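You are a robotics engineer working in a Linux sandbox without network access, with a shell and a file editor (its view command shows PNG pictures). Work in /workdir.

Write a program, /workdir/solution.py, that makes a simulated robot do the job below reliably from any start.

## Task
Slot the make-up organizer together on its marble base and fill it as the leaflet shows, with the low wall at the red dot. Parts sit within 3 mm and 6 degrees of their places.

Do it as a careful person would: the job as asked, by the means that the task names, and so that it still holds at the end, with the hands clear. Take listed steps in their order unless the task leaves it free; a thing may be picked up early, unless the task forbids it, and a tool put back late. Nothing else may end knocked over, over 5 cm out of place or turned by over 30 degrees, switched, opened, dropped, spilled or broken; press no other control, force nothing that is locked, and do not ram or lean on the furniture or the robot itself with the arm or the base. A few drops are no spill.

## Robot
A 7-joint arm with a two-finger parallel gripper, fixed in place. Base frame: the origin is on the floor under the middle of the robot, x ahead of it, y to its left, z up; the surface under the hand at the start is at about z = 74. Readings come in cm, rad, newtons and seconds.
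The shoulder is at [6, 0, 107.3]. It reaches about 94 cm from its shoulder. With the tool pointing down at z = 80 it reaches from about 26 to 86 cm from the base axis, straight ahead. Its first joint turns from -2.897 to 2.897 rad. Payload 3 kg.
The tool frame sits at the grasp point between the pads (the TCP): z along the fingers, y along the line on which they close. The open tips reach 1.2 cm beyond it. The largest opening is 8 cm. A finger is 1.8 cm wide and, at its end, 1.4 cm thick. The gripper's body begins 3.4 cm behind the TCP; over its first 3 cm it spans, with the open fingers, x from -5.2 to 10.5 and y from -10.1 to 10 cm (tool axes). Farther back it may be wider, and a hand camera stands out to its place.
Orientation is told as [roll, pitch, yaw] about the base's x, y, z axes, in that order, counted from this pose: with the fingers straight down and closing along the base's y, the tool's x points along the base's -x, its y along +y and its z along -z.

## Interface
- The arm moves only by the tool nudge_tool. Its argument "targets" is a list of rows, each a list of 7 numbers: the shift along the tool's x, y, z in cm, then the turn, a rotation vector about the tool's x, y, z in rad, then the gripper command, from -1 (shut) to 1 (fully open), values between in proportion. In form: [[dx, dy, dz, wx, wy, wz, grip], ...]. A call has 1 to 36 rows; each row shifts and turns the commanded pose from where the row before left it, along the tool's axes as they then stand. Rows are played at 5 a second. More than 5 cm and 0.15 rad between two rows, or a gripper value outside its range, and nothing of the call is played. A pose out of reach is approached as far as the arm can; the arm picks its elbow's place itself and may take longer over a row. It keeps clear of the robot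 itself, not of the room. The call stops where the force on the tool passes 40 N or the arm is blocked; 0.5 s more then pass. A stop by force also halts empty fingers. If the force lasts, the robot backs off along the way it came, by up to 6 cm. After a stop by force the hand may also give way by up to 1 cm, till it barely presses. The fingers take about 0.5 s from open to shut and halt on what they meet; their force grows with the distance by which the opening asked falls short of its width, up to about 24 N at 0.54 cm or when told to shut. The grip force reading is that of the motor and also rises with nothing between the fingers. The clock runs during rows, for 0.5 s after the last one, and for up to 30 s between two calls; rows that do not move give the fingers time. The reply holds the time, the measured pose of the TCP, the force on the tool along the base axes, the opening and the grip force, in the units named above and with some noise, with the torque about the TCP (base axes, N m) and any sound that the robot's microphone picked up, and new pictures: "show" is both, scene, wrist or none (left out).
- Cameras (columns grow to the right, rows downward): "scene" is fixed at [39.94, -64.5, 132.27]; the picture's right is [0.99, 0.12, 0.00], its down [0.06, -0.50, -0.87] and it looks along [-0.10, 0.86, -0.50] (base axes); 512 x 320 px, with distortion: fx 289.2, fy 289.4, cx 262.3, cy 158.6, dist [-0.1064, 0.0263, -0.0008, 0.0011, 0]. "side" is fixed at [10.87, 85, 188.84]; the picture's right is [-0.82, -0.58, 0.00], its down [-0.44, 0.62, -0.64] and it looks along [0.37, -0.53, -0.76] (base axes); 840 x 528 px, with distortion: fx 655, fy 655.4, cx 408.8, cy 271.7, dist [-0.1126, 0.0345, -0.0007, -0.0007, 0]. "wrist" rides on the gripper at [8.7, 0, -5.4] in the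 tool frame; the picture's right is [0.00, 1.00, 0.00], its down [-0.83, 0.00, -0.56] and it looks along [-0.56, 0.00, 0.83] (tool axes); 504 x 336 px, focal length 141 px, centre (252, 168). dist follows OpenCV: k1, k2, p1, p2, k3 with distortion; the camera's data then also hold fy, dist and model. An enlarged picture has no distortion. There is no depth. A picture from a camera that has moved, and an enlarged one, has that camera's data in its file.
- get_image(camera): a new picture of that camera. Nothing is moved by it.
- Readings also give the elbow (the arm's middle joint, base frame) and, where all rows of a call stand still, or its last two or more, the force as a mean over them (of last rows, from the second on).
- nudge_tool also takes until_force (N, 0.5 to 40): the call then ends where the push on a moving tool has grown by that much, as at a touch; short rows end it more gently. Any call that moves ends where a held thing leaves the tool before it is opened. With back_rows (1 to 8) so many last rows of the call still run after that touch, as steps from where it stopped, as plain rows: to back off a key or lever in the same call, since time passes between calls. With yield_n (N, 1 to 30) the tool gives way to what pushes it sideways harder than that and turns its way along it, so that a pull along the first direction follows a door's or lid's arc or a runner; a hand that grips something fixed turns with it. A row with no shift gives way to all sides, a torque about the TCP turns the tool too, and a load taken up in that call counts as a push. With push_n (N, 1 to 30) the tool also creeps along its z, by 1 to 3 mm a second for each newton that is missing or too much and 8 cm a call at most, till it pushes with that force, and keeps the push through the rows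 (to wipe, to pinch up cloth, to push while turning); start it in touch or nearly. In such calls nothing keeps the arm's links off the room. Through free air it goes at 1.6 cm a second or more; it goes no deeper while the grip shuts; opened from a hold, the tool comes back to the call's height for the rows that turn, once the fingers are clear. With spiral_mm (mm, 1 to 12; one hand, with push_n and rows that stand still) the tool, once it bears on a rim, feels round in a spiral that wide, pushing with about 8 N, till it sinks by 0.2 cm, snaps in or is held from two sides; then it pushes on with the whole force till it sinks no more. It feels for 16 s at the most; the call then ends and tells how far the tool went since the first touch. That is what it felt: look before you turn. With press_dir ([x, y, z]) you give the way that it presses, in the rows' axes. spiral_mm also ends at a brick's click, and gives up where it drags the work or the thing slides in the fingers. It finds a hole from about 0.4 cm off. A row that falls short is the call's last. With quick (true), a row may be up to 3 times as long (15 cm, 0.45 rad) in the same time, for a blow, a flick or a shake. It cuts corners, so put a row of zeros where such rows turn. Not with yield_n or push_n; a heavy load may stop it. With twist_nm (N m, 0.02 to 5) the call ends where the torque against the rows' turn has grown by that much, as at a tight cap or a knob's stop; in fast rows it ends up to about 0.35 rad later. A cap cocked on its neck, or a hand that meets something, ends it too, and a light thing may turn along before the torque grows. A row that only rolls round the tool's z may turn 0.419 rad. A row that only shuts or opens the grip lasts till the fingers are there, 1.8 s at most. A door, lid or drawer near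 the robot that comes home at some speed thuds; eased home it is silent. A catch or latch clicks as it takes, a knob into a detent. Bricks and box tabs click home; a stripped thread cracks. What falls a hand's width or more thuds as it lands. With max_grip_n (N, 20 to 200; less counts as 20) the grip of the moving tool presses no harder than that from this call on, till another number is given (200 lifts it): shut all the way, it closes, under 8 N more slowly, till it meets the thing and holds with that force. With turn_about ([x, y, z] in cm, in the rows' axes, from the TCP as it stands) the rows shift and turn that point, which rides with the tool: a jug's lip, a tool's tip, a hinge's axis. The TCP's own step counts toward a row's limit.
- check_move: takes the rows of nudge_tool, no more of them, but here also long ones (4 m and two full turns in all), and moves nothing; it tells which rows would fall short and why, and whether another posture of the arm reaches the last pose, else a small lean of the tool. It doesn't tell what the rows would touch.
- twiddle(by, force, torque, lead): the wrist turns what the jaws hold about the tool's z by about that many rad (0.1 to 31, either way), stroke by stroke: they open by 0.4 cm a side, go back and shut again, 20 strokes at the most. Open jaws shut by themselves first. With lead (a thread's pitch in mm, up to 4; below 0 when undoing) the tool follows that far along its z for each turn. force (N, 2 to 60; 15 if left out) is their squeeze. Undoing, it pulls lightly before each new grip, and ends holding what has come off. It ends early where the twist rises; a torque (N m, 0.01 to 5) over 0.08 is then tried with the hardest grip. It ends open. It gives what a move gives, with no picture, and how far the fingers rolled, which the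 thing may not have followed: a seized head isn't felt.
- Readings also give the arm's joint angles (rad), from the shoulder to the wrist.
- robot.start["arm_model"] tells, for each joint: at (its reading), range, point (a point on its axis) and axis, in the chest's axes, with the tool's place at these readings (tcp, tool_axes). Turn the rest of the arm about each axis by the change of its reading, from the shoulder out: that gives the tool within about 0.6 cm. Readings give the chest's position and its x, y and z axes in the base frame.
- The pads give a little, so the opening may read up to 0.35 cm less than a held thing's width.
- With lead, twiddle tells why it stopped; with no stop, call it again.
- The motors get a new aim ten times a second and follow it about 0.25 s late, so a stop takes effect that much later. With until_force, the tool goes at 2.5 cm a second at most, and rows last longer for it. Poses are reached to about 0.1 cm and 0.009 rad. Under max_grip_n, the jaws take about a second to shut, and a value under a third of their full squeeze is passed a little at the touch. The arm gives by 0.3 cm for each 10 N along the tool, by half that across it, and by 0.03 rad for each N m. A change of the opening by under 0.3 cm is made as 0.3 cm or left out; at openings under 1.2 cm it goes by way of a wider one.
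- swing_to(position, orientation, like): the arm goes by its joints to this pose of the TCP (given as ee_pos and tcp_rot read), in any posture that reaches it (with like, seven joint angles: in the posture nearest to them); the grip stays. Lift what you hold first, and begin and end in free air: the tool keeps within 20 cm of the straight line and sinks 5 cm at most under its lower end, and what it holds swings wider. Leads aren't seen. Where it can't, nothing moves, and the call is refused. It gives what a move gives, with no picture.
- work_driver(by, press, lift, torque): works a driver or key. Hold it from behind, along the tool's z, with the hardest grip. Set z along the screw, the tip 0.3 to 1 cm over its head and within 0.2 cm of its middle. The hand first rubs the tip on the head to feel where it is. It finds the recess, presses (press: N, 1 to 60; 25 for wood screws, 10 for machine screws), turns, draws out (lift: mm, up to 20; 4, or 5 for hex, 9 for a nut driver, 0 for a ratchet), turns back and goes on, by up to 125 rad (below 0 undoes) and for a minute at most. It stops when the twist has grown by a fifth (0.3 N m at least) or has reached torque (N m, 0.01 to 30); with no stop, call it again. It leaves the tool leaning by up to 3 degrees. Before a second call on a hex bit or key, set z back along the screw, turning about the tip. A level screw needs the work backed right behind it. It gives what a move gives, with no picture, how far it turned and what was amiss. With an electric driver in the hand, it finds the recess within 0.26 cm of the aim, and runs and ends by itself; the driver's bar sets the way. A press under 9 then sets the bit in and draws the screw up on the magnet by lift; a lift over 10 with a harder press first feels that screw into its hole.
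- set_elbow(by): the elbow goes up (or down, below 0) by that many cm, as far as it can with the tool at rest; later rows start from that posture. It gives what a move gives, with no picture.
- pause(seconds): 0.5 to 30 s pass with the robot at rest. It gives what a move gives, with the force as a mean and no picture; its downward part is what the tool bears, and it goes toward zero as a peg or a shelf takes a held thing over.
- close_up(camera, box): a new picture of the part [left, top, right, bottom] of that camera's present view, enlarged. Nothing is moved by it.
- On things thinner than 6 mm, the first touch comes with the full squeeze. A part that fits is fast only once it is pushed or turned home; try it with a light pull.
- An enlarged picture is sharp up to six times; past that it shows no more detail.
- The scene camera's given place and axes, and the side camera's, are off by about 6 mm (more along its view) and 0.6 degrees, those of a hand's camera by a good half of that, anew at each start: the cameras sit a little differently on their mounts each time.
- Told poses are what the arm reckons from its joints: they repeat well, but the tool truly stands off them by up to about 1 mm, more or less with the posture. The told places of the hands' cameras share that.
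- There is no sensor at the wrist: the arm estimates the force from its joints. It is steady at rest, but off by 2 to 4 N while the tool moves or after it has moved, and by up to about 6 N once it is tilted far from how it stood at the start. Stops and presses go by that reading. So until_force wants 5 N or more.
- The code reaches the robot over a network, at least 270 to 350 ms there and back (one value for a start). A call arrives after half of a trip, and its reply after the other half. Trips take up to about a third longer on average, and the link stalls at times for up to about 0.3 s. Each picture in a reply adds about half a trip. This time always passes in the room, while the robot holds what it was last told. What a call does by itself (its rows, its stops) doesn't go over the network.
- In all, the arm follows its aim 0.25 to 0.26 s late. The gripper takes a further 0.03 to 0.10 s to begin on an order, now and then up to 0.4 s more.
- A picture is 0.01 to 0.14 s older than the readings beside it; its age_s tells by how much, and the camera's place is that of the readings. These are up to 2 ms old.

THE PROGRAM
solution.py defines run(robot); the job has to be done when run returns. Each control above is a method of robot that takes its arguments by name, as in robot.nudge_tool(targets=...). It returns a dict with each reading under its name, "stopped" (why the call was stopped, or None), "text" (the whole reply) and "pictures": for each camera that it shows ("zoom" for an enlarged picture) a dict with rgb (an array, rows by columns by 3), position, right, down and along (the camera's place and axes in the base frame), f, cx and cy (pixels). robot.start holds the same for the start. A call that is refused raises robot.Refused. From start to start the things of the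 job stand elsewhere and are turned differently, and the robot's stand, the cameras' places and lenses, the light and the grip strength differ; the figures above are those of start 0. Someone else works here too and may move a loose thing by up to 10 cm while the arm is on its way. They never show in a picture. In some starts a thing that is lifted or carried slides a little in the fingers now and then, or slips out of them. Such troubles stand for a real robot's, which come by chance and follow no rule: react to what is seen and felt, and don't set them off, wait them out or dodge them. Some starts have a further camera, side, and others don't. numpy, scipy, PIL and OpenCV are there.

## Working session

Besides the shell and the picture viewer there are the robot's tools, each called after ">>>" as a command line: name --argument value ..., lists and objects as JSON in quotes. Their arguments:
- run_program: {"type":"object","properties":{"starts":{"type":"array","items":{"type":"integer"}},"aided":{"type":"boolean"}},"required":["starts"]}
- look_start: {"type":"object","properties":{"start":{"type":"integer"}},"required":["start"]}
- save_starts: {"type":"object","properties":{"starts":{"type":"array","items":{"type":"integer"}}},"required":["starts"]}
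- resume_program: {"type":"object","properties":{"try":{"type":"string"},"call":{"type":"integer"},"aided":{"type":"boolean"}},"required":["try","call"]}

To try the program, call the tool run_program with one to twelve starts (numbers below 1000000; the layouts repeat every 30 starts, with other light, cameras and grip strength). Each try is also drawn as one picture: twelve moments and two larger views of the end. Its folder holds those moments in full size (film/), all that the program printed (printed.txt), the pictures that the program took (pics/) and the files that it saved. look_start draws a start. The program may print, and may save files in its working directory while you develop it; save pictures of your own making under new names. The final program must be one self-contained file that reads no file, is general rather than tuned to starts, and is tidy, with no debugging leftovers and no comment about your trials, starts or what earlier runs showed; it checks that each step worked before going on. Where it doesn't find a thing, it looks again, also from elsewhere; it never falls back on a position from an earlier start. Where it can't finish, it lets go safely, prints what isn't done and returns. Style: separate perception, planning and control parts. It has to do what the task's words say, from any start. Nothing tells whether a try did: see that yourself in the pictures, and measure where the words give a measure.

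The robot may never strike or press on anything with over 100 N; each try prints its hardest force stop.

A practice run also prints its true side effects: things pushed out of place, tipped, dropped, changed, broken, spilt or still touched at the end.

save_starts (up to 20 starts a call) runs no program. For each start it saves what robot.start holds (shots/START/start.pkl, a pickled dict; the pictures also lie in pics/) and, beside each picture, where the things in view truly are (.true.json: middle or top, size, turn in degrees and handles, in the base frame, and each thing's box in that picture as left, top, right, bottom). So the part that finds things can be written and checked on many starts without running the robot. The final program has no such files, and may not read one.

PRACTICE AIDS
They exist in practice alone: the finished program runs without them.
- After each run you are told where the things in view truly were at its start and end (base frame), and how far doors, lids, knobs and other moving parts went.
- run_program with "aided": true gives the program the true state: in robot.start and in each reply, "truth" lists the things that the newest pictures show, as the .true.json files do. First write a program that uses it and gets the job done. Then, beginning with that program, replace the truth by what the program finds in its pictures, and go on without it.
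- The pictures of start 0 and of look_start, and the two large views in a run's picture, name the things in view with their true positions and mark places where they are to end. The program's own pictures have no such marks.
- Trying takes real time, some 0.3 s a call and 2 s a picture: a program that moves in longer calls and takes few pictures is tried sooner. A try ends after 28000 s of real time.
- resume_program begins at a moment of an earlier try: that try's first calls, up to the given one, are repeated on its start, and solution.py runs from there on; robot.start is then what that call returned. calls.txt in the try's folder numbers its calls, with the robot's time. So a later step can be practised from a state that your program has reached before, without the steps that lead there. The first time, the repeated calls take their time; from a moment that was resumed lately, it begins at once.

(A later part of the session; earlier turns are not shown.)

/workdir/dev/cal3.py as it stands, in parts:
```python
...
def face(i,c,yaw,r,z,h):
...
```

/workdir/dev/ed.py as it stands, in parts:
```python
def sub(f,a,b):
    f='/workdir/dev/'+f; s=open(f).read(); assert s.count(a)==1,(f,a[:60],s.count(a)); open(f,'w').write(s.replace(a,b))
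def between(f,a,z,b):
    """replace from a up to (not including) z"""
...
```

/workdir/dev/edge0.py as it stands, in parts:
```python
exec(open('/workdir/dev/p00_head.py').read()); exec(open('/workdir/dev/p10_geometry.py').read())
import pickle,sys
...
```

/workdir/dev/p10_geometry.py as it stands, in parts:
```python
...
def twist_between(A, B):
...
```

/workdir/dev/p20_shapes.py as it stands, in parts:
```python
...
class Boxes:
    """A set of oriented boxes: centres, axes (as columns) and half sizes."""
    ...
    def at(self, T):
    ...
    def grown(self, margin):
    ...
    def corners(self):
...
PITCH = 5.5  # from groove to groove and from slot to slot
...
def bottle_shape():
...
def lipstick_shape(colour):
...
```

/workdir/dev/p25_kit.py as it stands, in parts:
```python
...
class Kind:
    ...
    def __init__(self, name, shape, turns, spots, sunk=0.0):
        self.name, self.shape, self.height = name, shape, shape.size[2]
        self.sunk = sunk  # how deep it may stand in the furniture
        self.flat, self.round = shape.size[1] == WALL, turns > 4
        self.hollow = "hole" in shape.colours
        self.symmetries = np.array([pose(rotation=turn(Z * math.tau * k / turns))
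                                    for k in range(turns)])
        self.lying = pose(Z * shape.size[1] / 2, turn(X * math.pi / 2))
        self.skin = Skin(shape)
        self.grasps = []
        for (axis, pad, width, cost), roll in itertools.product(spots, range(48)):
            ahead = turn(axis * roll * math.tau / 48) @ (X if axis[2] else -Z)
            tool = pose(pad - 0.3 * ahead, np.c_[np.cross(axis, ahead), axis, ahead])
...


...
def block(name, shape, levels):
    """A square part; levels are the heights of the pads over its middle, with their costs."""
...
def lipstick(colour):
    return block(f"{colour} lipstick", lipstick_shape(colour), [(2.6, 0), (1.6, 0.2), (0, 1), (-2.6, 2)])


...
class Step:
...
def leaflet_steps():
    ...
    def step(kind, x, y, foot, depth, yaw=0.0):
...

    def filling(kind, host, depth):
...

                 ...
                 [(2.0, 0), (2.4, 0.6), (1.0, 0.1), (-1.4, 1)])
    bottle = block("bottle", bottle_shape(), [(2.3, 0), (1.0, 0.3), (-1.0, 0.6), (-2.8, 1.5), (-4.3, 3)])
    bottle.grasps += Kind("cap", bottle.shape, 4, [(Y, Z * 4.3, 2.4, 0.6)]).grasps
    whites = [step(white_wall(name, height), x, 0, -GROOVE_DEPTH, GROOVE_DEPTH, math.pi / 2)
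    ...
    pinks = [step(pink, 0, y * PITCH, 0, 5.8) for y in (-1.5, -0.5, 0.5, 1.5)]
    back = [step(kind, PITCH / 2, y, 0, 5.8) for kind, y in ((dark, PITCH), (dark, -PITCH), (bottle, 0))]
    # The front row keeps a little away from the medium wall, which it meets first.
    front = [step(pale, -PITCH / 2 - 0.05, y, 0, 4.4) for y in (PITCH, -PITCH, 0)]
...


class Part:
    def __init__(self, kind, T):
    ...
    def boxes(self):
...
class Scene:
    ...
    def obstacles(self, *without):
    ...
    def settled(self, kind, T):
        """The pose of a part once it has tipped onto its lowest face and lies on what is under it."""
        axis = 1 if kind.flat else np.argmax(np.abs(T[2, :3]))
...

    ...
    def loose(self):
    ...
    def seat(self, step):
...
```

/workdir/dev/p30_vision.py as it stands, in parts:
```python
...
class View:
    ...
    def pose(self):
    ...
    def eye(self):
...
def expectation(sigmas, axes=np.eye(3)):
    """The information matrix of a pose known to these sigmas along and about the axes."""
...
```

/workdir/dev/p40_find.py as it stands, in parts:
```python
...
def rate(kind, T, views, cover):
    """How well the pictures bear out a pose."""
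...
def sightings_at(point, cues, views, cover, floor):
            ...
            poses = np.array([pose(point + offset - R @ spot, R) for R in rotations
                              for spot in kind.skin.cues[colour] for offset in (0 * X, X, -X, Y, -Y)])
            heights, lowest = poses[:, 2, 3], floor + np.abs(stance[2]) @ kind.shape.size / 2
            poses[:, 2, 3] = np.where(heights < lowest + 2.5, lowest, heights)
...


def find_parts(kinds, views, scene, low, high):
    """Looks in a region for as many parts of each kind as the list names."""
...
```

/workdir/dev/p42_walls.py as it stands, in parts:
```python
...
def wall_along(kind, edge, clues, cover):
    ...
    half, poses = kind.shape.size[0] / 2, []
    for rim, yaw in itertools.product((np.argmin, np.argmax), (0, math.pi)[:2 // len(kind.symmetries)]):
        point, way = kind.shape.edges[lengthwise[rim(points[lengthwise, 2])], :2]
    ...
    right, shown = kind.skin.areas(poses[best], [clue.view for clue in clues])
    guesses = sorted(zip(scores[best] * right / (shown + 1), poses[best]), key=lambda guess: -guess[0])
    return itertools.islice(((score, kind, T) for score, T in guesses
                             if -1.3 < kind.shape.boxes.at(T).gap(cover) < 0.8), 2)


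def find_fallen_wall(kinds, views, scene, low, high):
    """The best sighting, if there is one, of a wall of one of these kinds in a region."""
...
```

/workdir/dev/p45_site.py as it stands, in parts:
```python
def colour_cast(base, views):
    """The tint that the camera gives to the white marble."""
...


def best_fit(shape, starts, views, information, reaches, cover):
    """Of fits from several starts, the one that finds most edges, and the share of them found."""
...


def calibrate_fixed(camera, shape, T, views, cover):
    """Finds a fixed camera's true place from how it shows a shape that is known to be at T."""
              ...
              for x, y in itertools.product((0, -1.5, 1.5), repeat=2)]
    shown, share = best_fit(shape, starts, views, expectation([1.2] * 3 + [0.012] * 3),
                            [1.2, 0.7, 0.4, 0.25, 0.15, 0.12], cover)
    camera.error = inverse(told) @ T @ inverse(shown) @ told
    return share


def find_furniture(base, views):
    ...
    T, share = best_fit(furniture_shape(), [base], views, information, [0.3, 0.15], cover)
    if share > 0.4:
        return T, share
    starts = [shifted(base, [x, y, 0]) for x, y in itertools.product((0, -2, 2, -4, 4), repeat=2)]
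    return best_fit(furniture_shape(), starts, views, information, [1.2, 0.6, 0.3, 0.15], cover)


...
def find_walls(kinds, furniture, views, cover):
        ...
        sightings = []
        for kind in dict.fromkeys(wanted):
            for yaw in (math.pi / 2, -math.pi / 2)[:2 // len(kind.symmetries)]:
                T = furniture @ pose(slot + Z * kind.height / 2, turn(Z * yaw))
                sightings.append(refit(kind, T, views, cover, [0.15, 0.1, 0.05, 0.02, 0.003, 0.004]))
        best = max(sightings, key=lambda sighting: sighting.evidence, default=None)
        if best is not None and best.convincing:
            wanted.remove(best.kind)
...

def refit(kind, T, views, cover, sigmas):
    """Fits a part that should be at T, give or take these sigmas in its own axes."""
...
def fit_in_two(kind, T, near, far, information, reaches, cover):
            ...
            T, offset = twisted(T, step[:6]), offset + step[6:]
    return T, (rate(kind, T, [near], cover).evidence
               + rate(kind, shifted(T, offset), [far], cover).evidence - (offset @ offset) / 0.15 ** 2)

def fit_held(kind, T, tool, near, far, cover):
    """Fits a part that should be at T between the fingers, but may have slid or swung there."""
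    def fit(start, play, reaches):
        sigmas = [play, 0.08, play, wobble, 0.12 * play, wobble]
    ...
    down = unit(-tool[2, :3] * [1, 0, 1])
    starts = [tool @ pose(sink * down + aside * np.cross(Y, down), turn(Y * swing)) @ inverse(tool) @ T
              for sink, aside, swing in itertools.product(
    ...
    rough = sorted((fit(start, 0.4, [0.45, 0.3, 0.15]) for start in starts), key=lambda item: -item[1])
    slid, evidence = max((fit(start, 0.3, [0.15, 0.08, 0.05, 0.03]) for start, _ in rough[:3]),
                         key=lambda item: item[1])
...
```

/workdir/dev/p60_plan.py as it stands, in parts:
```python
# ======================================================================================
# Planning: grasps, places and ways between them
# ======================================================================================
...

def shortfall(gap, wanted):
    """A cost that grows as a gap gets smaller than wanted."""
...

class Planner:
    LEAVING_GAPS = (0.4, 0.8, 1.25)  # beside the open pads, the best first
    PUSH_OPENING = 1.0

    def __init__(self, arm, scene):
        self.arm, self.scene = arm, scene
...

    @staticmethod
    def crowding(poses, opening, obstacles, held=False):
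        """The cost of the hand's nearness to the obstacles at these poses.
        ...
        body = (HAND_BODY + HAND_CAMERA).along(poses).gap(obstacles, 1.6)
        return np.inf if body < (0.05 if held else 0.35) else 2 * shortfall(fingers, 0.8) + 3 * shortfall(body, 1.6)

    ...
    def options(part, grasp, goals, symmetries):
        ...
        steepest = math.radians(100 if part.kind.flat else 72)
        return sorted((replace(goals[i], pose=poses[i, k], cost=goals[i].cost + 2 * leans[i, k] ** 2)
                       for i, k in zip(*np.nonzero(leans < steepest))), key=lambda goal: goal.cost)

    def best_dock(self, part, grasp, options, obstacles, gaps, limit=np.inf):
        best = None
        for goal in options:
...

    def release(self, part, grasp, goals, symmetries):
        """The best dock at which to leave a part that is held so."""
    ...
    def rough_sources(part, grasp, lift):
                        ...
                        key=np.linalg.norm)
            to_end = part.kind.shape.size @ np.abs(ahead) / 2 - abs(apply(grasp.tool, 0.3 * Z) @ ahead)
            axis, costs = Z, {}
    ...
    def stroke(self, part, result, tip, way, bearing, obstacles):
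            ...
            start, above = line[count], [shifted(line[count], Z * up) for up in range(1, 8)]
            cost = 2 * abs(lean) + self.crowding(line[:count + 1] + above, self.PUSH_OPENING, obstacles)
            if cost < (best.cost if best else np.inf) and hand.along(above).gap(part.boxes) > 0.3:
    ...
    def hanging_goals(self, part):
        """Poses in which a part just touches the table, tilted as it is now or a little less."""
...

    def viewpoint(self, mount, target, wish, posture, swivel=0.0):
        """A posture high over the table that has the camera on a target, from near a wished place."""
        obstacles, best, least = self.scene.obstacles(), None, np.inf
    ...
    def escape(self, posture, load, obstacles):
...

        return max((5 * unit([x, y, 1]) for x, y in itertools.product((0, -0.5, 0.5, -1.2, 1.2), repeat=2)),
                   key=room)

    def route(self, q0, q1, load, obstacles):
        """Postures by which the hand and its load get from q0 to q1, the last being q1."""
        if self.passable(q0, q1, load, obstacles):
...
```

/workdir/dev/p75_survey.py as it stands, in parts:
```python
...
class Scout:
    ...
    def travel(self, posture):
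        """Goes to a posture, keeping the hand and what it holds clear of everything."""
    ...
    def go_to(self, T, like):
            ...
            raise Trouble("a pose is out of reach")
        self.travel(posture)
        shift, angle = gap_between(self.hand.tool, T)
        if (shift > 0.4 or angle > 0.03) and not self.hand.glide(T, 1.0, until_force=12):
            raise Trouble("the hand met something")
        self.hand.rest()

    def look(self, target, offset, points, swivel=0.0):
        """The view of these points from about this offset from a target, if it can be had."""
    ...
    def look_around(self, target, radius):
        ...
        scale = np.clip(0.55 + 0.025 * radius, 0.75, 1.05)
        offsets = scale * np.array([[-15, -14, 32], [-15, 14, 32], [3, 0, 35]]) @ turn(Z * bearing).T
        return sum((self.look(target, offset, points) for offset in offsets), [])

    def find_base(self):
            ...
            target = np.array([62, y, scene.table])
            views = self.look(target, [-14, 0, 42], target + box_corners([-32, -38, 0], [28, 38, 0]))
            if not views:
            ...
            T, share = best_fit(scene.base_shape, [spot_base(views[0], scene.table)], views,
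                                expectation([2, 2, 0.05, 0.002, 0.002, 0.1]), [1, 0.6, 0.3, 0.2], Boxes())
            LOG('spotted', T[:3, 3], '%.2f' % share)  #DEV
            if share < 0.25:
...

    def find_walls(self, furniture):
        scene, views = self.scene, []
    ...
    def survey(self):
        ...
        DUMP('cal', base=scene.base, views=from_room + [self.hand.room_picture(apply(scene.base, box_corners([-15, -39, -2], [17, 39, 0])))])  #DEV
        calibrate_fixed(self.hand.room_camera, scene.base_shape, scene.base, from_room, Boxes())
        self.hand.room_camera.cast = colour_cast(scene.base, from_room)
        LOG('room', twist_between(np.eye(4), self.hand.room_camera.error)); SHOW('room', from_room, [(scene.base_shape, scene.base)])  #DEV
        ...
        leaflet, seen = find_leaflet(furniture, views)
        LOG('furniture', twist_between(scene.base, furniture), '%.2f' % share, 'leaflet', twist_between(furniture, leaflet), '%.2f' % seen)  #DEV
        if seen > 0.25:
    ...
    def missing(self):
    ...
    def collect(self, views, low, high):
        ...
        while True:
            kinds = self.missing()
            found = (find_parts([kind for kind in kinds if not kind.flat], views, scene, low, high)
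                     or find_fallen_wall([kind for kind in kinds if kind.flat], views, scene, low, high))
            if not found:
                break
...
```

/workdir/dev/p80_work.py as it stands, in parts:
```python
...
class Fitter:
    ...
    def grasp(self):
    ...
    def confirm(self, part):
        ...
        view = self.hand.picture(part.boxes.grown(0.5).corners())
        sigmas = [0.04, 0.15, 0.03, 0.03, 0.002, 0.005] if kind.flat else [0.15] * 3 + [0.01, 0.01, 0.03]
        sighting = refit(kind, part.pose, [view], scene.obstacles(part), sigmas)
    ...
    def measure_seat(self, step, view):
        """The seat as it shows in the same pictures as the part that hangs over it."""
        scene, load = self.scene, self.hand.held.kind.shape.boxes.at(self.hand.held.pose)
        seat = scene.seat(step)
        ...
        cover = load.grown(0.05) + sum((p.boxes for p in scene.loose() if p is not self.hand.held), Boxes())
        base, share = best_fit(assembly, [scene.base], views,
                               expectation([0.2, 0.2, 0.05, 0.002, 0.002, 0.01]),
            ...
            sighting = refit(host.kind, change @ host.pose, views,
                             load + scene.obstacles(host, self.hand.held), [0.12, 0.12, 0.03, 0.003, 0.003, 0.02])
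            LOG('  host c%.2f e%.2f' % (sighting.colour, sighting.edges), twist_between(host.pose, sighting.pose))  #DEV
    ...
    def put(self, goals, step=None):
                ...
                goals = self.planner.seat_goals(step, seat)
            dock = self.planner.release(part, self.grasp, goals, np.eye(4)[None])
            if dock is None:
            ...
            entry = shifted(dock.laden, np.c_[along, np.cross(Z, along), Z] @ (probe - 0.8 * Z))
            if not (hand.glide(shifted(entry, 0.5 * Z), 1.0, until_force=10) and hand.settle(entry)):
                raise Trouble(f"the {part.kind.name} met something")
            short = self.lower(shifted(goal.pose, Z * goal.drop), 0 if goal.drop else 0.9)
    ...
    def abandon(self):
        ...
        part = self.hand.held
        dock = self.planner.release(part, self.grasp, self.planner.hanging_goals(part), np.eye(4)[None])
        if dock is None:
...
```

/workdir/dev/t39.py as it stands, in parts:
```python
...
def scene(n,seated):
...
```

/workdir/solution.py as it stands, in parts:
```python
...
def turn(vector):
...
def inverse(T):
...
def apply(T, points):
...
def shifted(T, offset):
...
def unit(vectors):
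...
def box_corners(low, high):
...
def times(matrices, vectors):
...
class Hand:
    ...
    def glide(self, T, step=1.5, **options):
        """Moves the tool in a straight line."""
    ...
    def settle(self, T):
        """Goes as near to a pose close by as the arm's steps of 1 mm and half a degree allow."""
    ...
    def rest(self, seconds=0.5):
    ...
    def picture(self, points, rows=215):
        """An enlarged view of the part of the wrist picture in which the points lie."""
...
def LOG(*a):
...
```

```bash
cd /workdir/dev; cp -r /workdir/dev /workdir/dev_bak_1100 2>/dev/null; python3 - <<'EOF'
from ed import *
import re
BAR='# '+'='*86+'\n'
def head(t): return BAR+'# '+t+'\n'+BAR+'\n'
def cut(f,a,z):
    p='/workdir/dev/'+f; s=open(p).read(); assert s.count(a)==1,(f,a); i=s.index(a); j=len(s) if z is None else s.index(z,i+len(a)); open(p,'w').write(s[:i]+s[j:]); return s[i:j]
def R(f): return open('/workdir/dev/'+f).read()
def W(f,s): open('/workdir/dev/'+f,'w').write(s)

W('p00_head.py','''"""Slots a make-up organizer together on its marble base and fills it as the leaflet shows.

The program first surveys the table with the wrist camera and fits models of the base, the
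furniture and the parts to the pictures. Then it takes the leaflet's steps in order: it plans a
grasp and a way, picks the part up, measures how it sits in the fingers, feels it down into its
place and checks the result. Parts that have moved or fallen are looked for and taken up again.

The file holds, in this order: models, perception, planning, control and the job itself.
"""

'''+R('p00_head.py'))

# perception: regroup
fit=cut('p45_site.py','def best_fit(','def calibrate_fixed(')
site=cut('p45_site.py','def colour_cast(','def find_walls(')
W('p30_vision.py',R('p30_vision.py').rstrip('\n')+'\n\n\n'+fit.rstrip('\n')+'\n')
W('p35_scene.py',head("Perception: the base, the cameras' true places and the furniture")+R('p35_scene.py').rstrip('\n')+'\n\n\n'+site.rstrip('\n')+'\n')
W('p45_site.py',head('Perception: checking on parts whose place is roughly known')+R('p45_site.py'))

# planning: ways for the arm apart from moves of the parts
short=cut('p60_plan.py','def shortfall(','class Planner:')
first=cut('p60_plan.py','    def __init__(self, arm, scene):','    @staticmethod\n    def crowding(')
last=cut('p60_plan.py','    def viewpoint(',None)
W('p60_plan.py',R('p60_plan.py').rstrip('\n')+'\n')
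W('p55_route.py',head('Planning: postures of the arm and ways between them')+short+'class Router:\n    """Finds postures and ways that keep the arm clear of what the scene holds."""\n\n'+first+last)
sub('p60_plan.py','class Planner:\n','class Planner(Router):\n    """Decides how the next part is to be taken, moved and left."""\n\n')
sub('p60_plan.py','# Planning: grasps, places and ways between them','# Planning: grasps, places and moves of the parts')

sub('p25_kit.py','''    return block(f"{colour} lipstick", lipstick_shape(colour), [(2.6, 0), (1.6, 0.2), (0, 1), (-2.6, 2)])''',
'''    return block(f"{colour} lipstick", lipstick_shape(colour),
                 [(2.6, 0), (1.6, 0.2), (0, 1), (-2.6, 2)])''')
sub('p25_kit.py','''bottle_shape(), [(2.3, 0), (1.0, 0.3)''','''bottle_shape(),
                   [(2.3, 0), (1.0, 0.3)''')
sub('p25_kit.py','''    back = [step(kind, PITCH / 2, y, 0, 5.8) for kind, y in''','''    back = [step(kind, PITCH / 2, y, 0, 5.8)
            for kind, y in''')
sub('p25_kit.py','"""The pose of a part once it has tipped onto its lowest face and lies on what is under it."""','"""The pose of a part once it has come to lie on its lowest face."""')
sub('p40_find.py','''                              for spot in kind.skin.cues[colour] for offset in (0 * X, X, -X, Y, -Y)])''','''                              for spot in kind.skin.cues[colour]
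                              for offset in (0 * X, X, -X, Y, -Y)])''')
between('p42_walls.py','    for rim, yaw in itertools.product((np.argmin','        slid = ','''    for rim, yaw in itertools.product((np.argmin, np.argmax), kind.facings):
        point, way = kind.shape.edges[lengthwise[rim(points[lengthwise, 2])], :2]
        middle = (point - way * point[0] / way[0]) * [1, 0, 1]
        own = inverse(pose(middle, np.c_[way, Y, np.cross(way, Y)]))
        rolled = [pose(rotation=turn(X * roll) @ turn(Z * yaw)) @ own
                  for roll in np.arange(0, math.tau, 0.1)]
''')
sub('p25_kit.py','''        self.lying = pose(Z * shape.size[1] / 2''','''        self.facings = (0, math.pi) if turns == 1 else (0,)  # the half turns that look different
        self.lying = pose(Z * shape.size[1] / 2''')
sub('p42_walls.py','''right / (shown + 1), poses[best]), key=''','''right / (shown + 1), poses[best]),
                     key=''')
between('p45_site.py','        for kind in dict.fromkeys(wanted):','        best = max(sightings','''        for kind in dict.fromkeys(wanted):
            for yaw in kind.facings:
                T = furniture @ pose(slot + Z * kind.height / 2, turn(Z * (yaw + math.pi / 2)))
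                sightings.append(refit(kind, T, views, cover,
                                       [0.15, 0.1, 0.05, 0.02, 0.003, 0.004]))
''')
between('p45_site.py','    return T, (rate(kind, T, [near], cover).evidence','\n\ndef fit_held','''    sightings = rate(kind, T, [near], cover), rate(kind, shifted(T, offset), [far], cover)
    return T, sum(sighting.evidence for sighting in sightings) - offset @ offset / 0.15 ** 2
''')
between('p45_site.py','    starts = [tool @ pose(sink','    slid, evidence','''    slips = [pose(sink * down + aside * np.cross(Y, down), turn(Y * swing))
             for sink, aside, swing in itertools.product(
                 (0, 0.7, 1.4, 2.1), (-0.45, 0.45), (-0.36, -0.22, -0.08, 0.08, 0.22, 0.36))]
    rough = sorted((fit(tool @ slip @ inverse(tool) @ T, 0.4, [0.45, 0.3, 0.15]) for slip in slips),
                   key=lambda item: -item[1])
''')
sub('p60_plan.py','''        return np.inf if body < (0.05 if held else 0.35) else 2 * shortfall(fingers, 0.8) + 3 * shortfall(body, 1.6)''','''        if body < (0.05 if held else 0.35):
            return np.inf
        return 2 * shortfall(fingers, 0.8) + 3 * shortfall(body, 1.6)''')
between('p60_plan.py','        return sorted((replace(goals[i]','\n    def best_dock','''        turned = [replace(goals[i], pose=poses[i, k], cost=goals[i].cost + 2 * leans[i, k] ** 2)
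                  for i, k in zip(*np.nonzero(leans < steepest))]
        return sorted(turned, key=lambda goal: goal.cost)
''')
sub('p60_plan.py','''            to_end = part.kind.shape.size @ np.abs(ahead) / 2 - abs(apply(grasp.tool, 0.3 * Z) @ ahead)''','''            to_end = (part.kind.shape.size @ np.abs(ahead) / 2
                      - abs(apply(grasp.tool, 0.3 * Z) @ ahead))''')
sub('p60_plan.py','''            cost = 2 * abs(lean) + self.crowding(line[:count + 1] + above, self.PUSH_OPENING, obstacles)''','''            path = line[:count + 1] + above
            cost = 2 * abs(lean) + self.crowding(path, self.PUSH_OPENING, obstacles)''')
sub('p55_route.py','"""A posture high over the table that has the camera on a target, from near a wished place."""','"""A posture high over the table with the camera on a target, near a wished place."""')
between('p55_route.py','        return max((5 * unit','\n    def route','''        slants = itertools.product((0, -0.5, 0.5, -1.2, 1.2), repeat=2)
        return max((5 * unit([x, y, 1]) for x, y in slants), key=room)
''')
sub('p75_survey.py','''        offsets = scale * np.array([[-15, -14, 32], [-15, 14, 32], [3, 0, 35]]) @ turn(Z * bearing).T
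''','''        offsets = times(scale * turn(Z * bearing), [[-15, -14, 32], [-15, 14, 32], [3, 0, 35]])
''')
sub('p75_survey.py','''            views = self.look(target, [-14, 0, 42], target + box_corners([-32, -38, 0], [28, 38, 0]))''','''            area = target + box_corners([-32, -38, 0], [28, 38, 0])
            views = self.look(target, [-14, 0, 42], area)''')
sub('p75_survey.py','''0.002, 0.002, 0.1]), [1, 0.6, 0.3, 0.2], Boxes())''','''0.002, 0.002, 0.1]),
                                [1, 0.6, 0.3, 0.2], Boxes())''')
between('p75_survey.py','            kinds = self.missing()\n','            if not found:','''            walls = [kind for kind in self.missing() if kind.flat]
            others = [kind for kind in self.missing() if not kind.flat]
            found = (find_parts(others, views, scene, low, high)
                     or find_fallen_wall(walls, views, scene, low, high))
''')
sub('p75_survey.py','''        self.travel(posture)
        self.hand.rest()
        return [self.hand.picture(points)]''','''        try:
            self.travel(posture)
        except Trouble:
            LOG('  no way to a viewpoint', target, offset)  #DEV
            return []
        self.hand.rest()
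        return [self.hand.picture(points)]''')
sub('p80_work.py','''        sigmas = [0.04, 0.15, 0.03, 0.03, 0.002, 0.005] if kind.flat else [0.15] * 3 + [0.01, 0.01, 0.03]''','''        sigmas = ([0.04, 0.15, 0.03, 0.03, 0.002, 0.005] if kind.flat else
                  [0.15, 0.15, 0.15, 0.01, 0.01, 0.03])''')
between('p80_work.py','        scene, load = self.scene, self.hand.held.kind','        base, share = best_fit','''        scene, held, seat = self.scene, self.hand.held, self.scene.seat(step)
        load = held.boxes
        views = [view, self.hand.picture(
            np.r_[step.kind.shape.boxes.at(seat).grown(2).corners(), load.corners()])]
        assembly = scene.assembly()
        cover = sum((part.boxes for part in scene.loose() if part is not held), load.grown(0.05))
''')
sub('p80_work.py','''                             load + scene.obstacles(host, self.hand.held), [0.12''','''                             load + scene.obstacles(host, held),
                             [0.12''')
sub('p80_work.py','''            if not (hand.glide(shifted(entry, 0.5 * Z), 1.0, until_force=10) and hand.settle(entry)):''','''            if not (hand.glide(shifted(entry, 0.5 * Z), 1.0, until_force=10)
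                    and hand.settle(entry)):''')
sub('p80_work.py','''self.planner.release(part, self.grasp, self.planner.hanging_goals(part), np.eye(4)[None])''','''self.planner.release(part, self.grasp, self.planner.hanging_goals(part))''')
sub('p80_work.py','''self.planner.release(part, self.grasp, goals, np.eye(4)[None])''','''self.planner.release(part, self.grasp, goals)''')
sub('p60_plan.py','''    def release(self, part, grasp, goals, symmetries):''','''    def release(self, part, grasp, goals, symmetries=np.eye(4)[None]):''')
sub('p35_scene.py','''    shown, share = best_fit(shape, starts, views, expectation([1.2] * 3 + [0.012] * 3),
                            [1.2, 0.7, 0.4, 0.25, 0.15, 0.12], cover)
    camera.error = inverse(told) @ T @ inverse(shown) @ told
    return share
''','''    shown, _ = best_fit(shape, starts, views, expectation([1.2] * 3 + [0.012] * 3),
                        [1.2, 0.7, 0.4, 0.25, 0.15, 0.12], Boxes())
    camera.error = inverse(told) @ T @ inverse(shown) @ told
''')
sub('p35_scene.py','def calibrate_fixed(camera, shape, T, views, cover):','def calibrate_fixed(camera, shape, T, views):')
sub('p75_survey.py','scene.base, from_room, Boxes())','scene.base, from_room)')
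EOF
python3 build.py final; python3 lint.py;  awk 'length>100 {print FNR": "$0}' ../solution.py; sed -n 135,187p p20_shapes.py; sed -n 234,400p p20_shapes.py; grep -n "furniture, share\|, seen = " p75_survey.py
```

```text
2781 lines
unused globals ['run']
unused members ['spread']
unknown members []
long lines 0
        for a, b in zip(points, np.roll(points, -1, 0)):
            self.edge(a, b, frame[:3, 2] * facing, frame[:3, 2] * facing)

    def funnel(self, outline, z, chamfer):
        """The chamfered mouth of a hole in a top face."""
        inner = np.c_[outline, np.full(len(outline), z - chamfer)]
        outer = np.c_[outline * (1 + chamfer / outline.max()), np.full(len(outline), z)]
        for k in range(len(outline)):
            inward = unit(np.cross(Z, inner[k] - inner[k - 1]))
            self.edge(outer[k - 1], outer[k], Z, unit(inward + Z))
            self.edge(inner[k - 1], inner[k], unit(inward + Z), inward)

    def prism(self, outline, low, high, fillet=0.0, frame=np.eye(4), top_outline=None):
        """The edges of an anticlockwise outline, drawn out along z."""
        rings = [np.c_[ring, np.full(len(ring), z)] for ring, z in
                 ((outline, low), (outline if top_outline is None else top_outline, high))]
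        sides = unit(np.cross(np.roll(rings[0], -1, 0) - rings[0], rings[1] - rings[0]))
        R = frame[:3, :3]
        for i, side in enumerate(sides):
            for ring, cap in zip(rings, (-Z, Z)):
                a, b = apply(frame, ring[[i, (i + 1) % len(ring)]])
                self.edge(a, b, R @ side, R @ cap, top_outline is None, fillet)
            a, b = apply(frame, [rings[0][i], rings[1][i]])
            self.edge(a, b, R @ side, R @ sides[i - 1], sharp=side @ sides[i - 1] < 0.8)

    def block(self, low, high, colour, frame=np.eye(4), grain=0.7):
        """A box with a skin; colour is a name, or a function of the point on the skin."""
        low, high = np.array(low, float), np.array(high, float)
        self.fill(Boxes.spanning(low, high).at(frame))
        counts = np.maximum(np.round((high - low) / grain), 1).astype(int)
        ticks = [a + (b - a) * (np.arange(n) + 0.5) / n for a, b, n in zip(low, high, counts)]
        cell = (high - low) / counts
        for axis, (level, sign) in itertools.product(range(3), ((low, -1), (high, 1))):
            grid = [[level[axis]] if k == axis else ticks[k] for k in range(3)]
            points = apply(frame, list(itertools.product(*grid)))
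            normal = frame[:3, axis] * sign * cell.prod() / cell[axis]
            self.skin = np.r_[self.skin, [[point, normal] for point in points]]
            self.colours += [colour(point) if callable(colour) else colour for point in points]


def rectangle(a, b, x=0.0, y=0.0):
    return np.array([[a, b], [-a, b], [-a, -b], [a, -b]]) + [x, y]


def circle(radius, x=0.0, y=0.0, count=24):
    angles = np.arange(count) * math.tau / count
    return radius * np.c_[np.cos(angles), np.sin(angles)] + [x, y]


def rounded(a, b, radius):
    angles = np.linspace(0, math.pi / 2, 4)
    return np.concatenate([
        corner + radius * np.c_[np.cos(angles + k * math.pi / 2), np.sin(angles + k * math.pi / 2)]
def leaflet_shape():
    """A sheet that leans back towards +x on a foot; the origin is under its lower edge."""
    shape = Shape([15, 42, 26], 0.8)
    sheet = pose(Z * 0.5, turn(-Y * math.radians(60)))
    for lines in (rectangle(14.85, 21, 14.85), rectangle(14.05, 20.2, 14.85)):
        shape.mark(lines, 0, sheet)
    for a, b in (([9.5, -20], [9.5, 20]), ([18.3, -20], [18.3, 20]), ([1, 0], [26, 0])):
        shape.edge(*apply(sheet, [a + [0], b + [0]]), sheet[:3, 2], sheet[:3, 2])
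    shape.fill(Boxes.spanning([0, -21, -0.8], [29.7, 21, 0]).at(sheet))
    shape.fill(Boxes.spanning([0, -21, 0], [15, 21, 0.5]))
    return shape


def white_wall_shape(height):
    shape = Shape([19.4, WALL, height], 0.25)
    top, floor = height / 2, height / 2 - (height - GROOVE_DEPTH) / 2
    slots = np.array([1.5, 0.5, -0.5, -1.5]) * PITCH
    outline = [(-9.7, -top), (9.7, -top), (9.7, top)]
    for x in slots:
        outline += [(x + 0.5, top), (x + 0.3, top - 0.3), (x + 0.3, floor),
                    (x - 0.3, floor), (x - 0.3, top - 0.3), (x - 0.5, top)]
    shape.prism(np.array(outline + [(-9.7, top)]), -WALL / 2, WALL / 2, 0.04, UPRIGHT)
    shape.block(-shape.size / 2, shape.size / 2, "white", grain=1.0)
    shape.core = Boxes.spanning([-9.6, -0.2, 0.1 - top], [9.6, 0.2, floor - 0.1])
    for left, right in zip(np.r_[slots, -10], np.r_[10, slots]):
        shape.core += Boxes.spanning([left + 0.4, -0.2, floor - 0.1], [right - 0.4, 0.2, top - 0.2])
    return shape


def pink_wall_shape():
    """The tall end lies towards +x."""
    shape = Shape([14, WALL, 6.2], 0.25)
    outline = [(-7, -3.1)]
    for x in (-PITCH, 0, PITCH):
        roof = -3.1 + (4.4 + x * SLOPE) / 2
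        outline += [(x - 0.3, -3.1), (x - 0.3, roof), (x + 0.3, roof), (x + 0.3, -3.1)]
    outline += [(7, -3.1), (7, 1.3 + 7 * SLOPE), (-7, 1.3 - 7 * SLOPE)]
    shape.prism(np.array(outline), -WALL / 2, WALL / 2, 0.04, UPRIGHT)
    ridge = pose([0, 0, 1.3], turn(-Y * math.atan(SLOPE)))
    shape.block([-7.2, -WALL / 2, -2.0], [6.8, WALL / 2, 0], "pink", ridge)
    shape.block([-7, -WALL / 2, -3.1], [0, WALL / 2, -1.6], "pink")
    shape.block([0, -WALL / 2, -3.1], [7, WALL / 2, 0.2], "pink")
    return shape


def holder_shape(height, wood, hole):
    shape = Shape([4.8, 4.8, height])
    shape.prism(rounded(2.4, 2.4, 0.46), -height / 2, height / 2, 0.15)
    shape.funnel(hole, height / 2, 0.14)

    def colour(point):
        in_hole = point[2] > height / 2 - 0.01 and np.abs(point[:2]).max() < hole.max() - 0.14
        return "hole" if in_hole else wood

    shape.block(-shape.size / 2, shape.size / 2, colour)
    return shape


def bottle_shape():
    shape = Shape([4.8, 4.8, 11.2])
    shape.prism(rounded(2.4, 2.4, 0.47), -5.6, 2.8, 0.4)
    shape.prism(circle(1.18), 2.8, 5.43)
    shape.mark(circle(1.01), 5.6)
    for k in range(4):
        shape.mark(rectangle(1.8, 1.5, 0, 0.5), 2.4,
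                   pose(rotation=turn(Z * k * math.pi / 2)) @ UPRIGHT)

    def colour(point):
        on_label = abs(point[2] - 0.5) < 1.5 and np.abs(point[:2]).min() < 1.8
        return "white" if on_label else "peach"

    shape.block([-2.4, -2.4, -5.6], [2.4, 2.4, 2.8], colour)
    shape.block([-1.1, -1.1, 2.8], [1.1, 1.1, 5.6], "black")
    return shape


def lipstick_shape(colour):
    shape = Shape([2, 2, 7.4], 0.25)
    shape.prism(rounded(1, 1, 0.25), -3.7, 3.66, 0.2)
    seam = np.c_[rectangle(1, 1), [-0.9] * 4]
    for a, b in zip(seam, np.roll(seam, -1, 0)):
        face = unit((a + b) * [1, 1, 0])
        shape.edge(a, b, face, face)
    shape.block(-shape.size / 2, shape.size / 2,
                lambda point: "gold" if point[2] < -0.9 else colour, grain=0.5)
    return shape


def brush_shape(colour, head_radius):
    shape = Shape([1.2, 1.2, 15], 0.4)
    shape.prism(circle(0.58), -7.5, 2.0)
    shape.prism(circle(0.63), 2.0, 4.0)
    shape.prism(circle(0.6), 4.0, 6.4, top_outline=circle(head_radius))
    shape.prism(circle(head_radius), 6.4, 7.5, top_outline=circle(head_radius * 0.55))
    shape.block([-0.5, -0.5, -7.5], [0.5, 0.5, 2.0], colour, grain=0.5)
    shape.fill(Boxes.spanning([-0.6, -0.6, 2.0], [0.6, 0.6, 4.8]))
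    head = np.array([0.9 * head_radius] * 2)
    shape.fill(Boxes.spanning([*-head, 4.8], [*head, 7.5]))
    return shape


def finger_shape(opening):
    """The lines of the fingers that show sharply in the wrist camera."""
    shape = Shape([1.8, opening + 2.9, 1.8], 0.06)
    for side, line in itertools.product((1, -1), (((0.985, -0.45), (0.985, 0.8)),
                                                  ((1.465, -0.45), (1.465, 0.8)),
                                                  ((0.4, 1.1), (1.3, 1.1)))):
        shape.edge(*(np.array([0.9, side * (opening / 2 + y), z]) for y, z in line), X, X)
    return shape


def finger_boxes(opening):
    """The pads, shanks and roots of both fingers, in the tool's frame."""
    boxes = Boxes()
    for side in (1, -1):
        for width, inner, outer, back, front in ((0.9, 0, 1.45, -0.6, 1.2),
                                                 (1.0, 1.0, 2.0, -1.4, -0.6),
                                                 (1.05, 1.0, 2.55, -3.4, -1.4)):
            boxes += Boxes.spanning([-width, side * (opening / 2 + inner), back],
                                    [width, side * (opening / 2 + outer), front])
    return boxes


HAND_BODY = (Boxes.spanning([-2.0, -10.1, -6.0], [2.0, 10.1, -3.4])
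             + Boxes.spanning([-3.0, -10.3, -11.3], [3.0, 10.3, -6.0])
             + Boxes.spanning([-5.3, -1.7, -8.4], [-2.0, 1.7, -4.7])
             + Boxes.spanning([-3.4, -9.0, -15.6], [3.4, 4.5, -11.3])
             + Boxes.spanning([-1.5, 4.5, -13.0], [1.5, 10.3, -11.3]))
HAND_CAMERA = (Boxes([9.25, 0, -6.85], turn(-Y * 0.593), [1.35, 1.35, 1.35])
               + Boxes([5.6, 0, -8.9], turn(-Y * 0.4), [3.0, 0.5, 0.5]))


def hand_boxes(opening):
    return finger_boxes(opening) + HAND_BODY + HAND_CAMERA
136:        furniture, share = find_furniture(scene.base, views)
138:        leaflet, seen = find_leaflet(furniture, views)
```

```bash
cd /workdir/dev; export OMP_NUM_THREADS=1 OPENBLAS_NUM_THREADS=1; python3 - <<'EOF'
from ed import *
sub('p35_scene.py','''    if share > 0.4:
        return T, share
''','''    if share > 0.4:
        return T
''')
sub('p35_scene.py','[1.2, 0.6, 0.3, 0.15], cover)','[1.2, 0.6, 0.3, 0.15], cover)[0]')
sub('p75_survey.py','furniture, share = find_furniture','furniture = find_furniture')
sub('p75_survey.py',"twist_between(scene.base, furniture), '%.2f' % share, ","twist_between(scene.base, furniture), ")
EOF
grep -n "^PITCH\|^WALL\|^FURN\|^RACK" -B1 -A8 p20_shapes.py | sed -n 1,50p; python3 build.py dev; python3 lint.py; python3 t42.py 2>&1 | grep -v "^  *\["; python3 t12.py 3 | grep ==
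```

```text
190-
191:PITCH = 5.5  # from groove to groove and from slot to slot
192-GROOVE_DEPTH = 0.8
193-BASE_HEIGHT = 1.8
194-MAT_HEIGHT = 0.8
195:WALL = 0.5
196-LIPSTICK_HOLE = 3.0
197-BRUSH_HOLE = 4.0
198-SLOPE = 1.4 / PITCH  # of the pink walls' tops
199-UPRIGHT = pose(rotation=turn(X * math.pi / 2))  # stands an outline up in the x-z plane
200-
201-
202-def base_shape():
203-    """The origin is in the middle of the top; the red dot lies towards -x."""
--
215-# What is fixed to the table, from the middle of the base's top as it is first found.
216:FURNITURE = {
217-    "mat": ((-14.7, -39, -2.6), (16.5, 38.9, -1.8)),
218-    "rack": ((-13.05, 15.3, -1.8), (15.2, 36.7, -0.7)),
219-    "stand": ((11.85, -35, -1.8), (15.15, -25, 1.2)),
220-    "table": ((-40.6, -65, -7), (39.9, 66, -2.6)),
221-    "room wall": ((39.9, -170, -7), (50, 170, 120)),
222-}
223:RACK_SLOTS = [np.array([-11.5 + 4.2 * k, 26, -1.5]) for k in range(7)]
224-
225-
226-def furniture_shape():
227-    shape = Shape([0, 0, 0], 1.0)
228-    for name in ("mat", "rack", "stand"):
229-        low, high = np.array(FURNITURE[name])
230-        shape.mark(rectangle(*(high - low)[:2] / 2, *(high + low)[:2] / 2), high[2])
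231-    return shape
2842 lines
unused globals ['run']
unused members ['spread']
unknown members []
long lines 4
205 32s (array([65.22,  2.25, 76.07]), array([64.68, -1.71, 75.66]), array([[ 0.12,  0.99,  0.05, 65.62],
  blockers ['red lipstick']
187 12s ('red lipstick', False)
4 2s (array([77.41, 15.05, 75.72]), array([76.22, 22.96, 76.13]), array([[-0.99, -0.15,  0.  , 79.31],
14 2s None
== set 3 layout 14 missing [] time 17 
```

```bash
cd /workdir; ls runs | tail -15; wc -l solution.py; cd dev; python3 lint.py | tail
```

```text
021_start207
021_start208
021_start209
022_start210
022_start211
022_start212
022_start213
022_start214
022_start215
022_start216
022_start217
022_start218
022_start219
022_start220
022_start221
2842 solution.py
unused globals ['run']
unused members ['spread']
unknown members []
long lines 4
```

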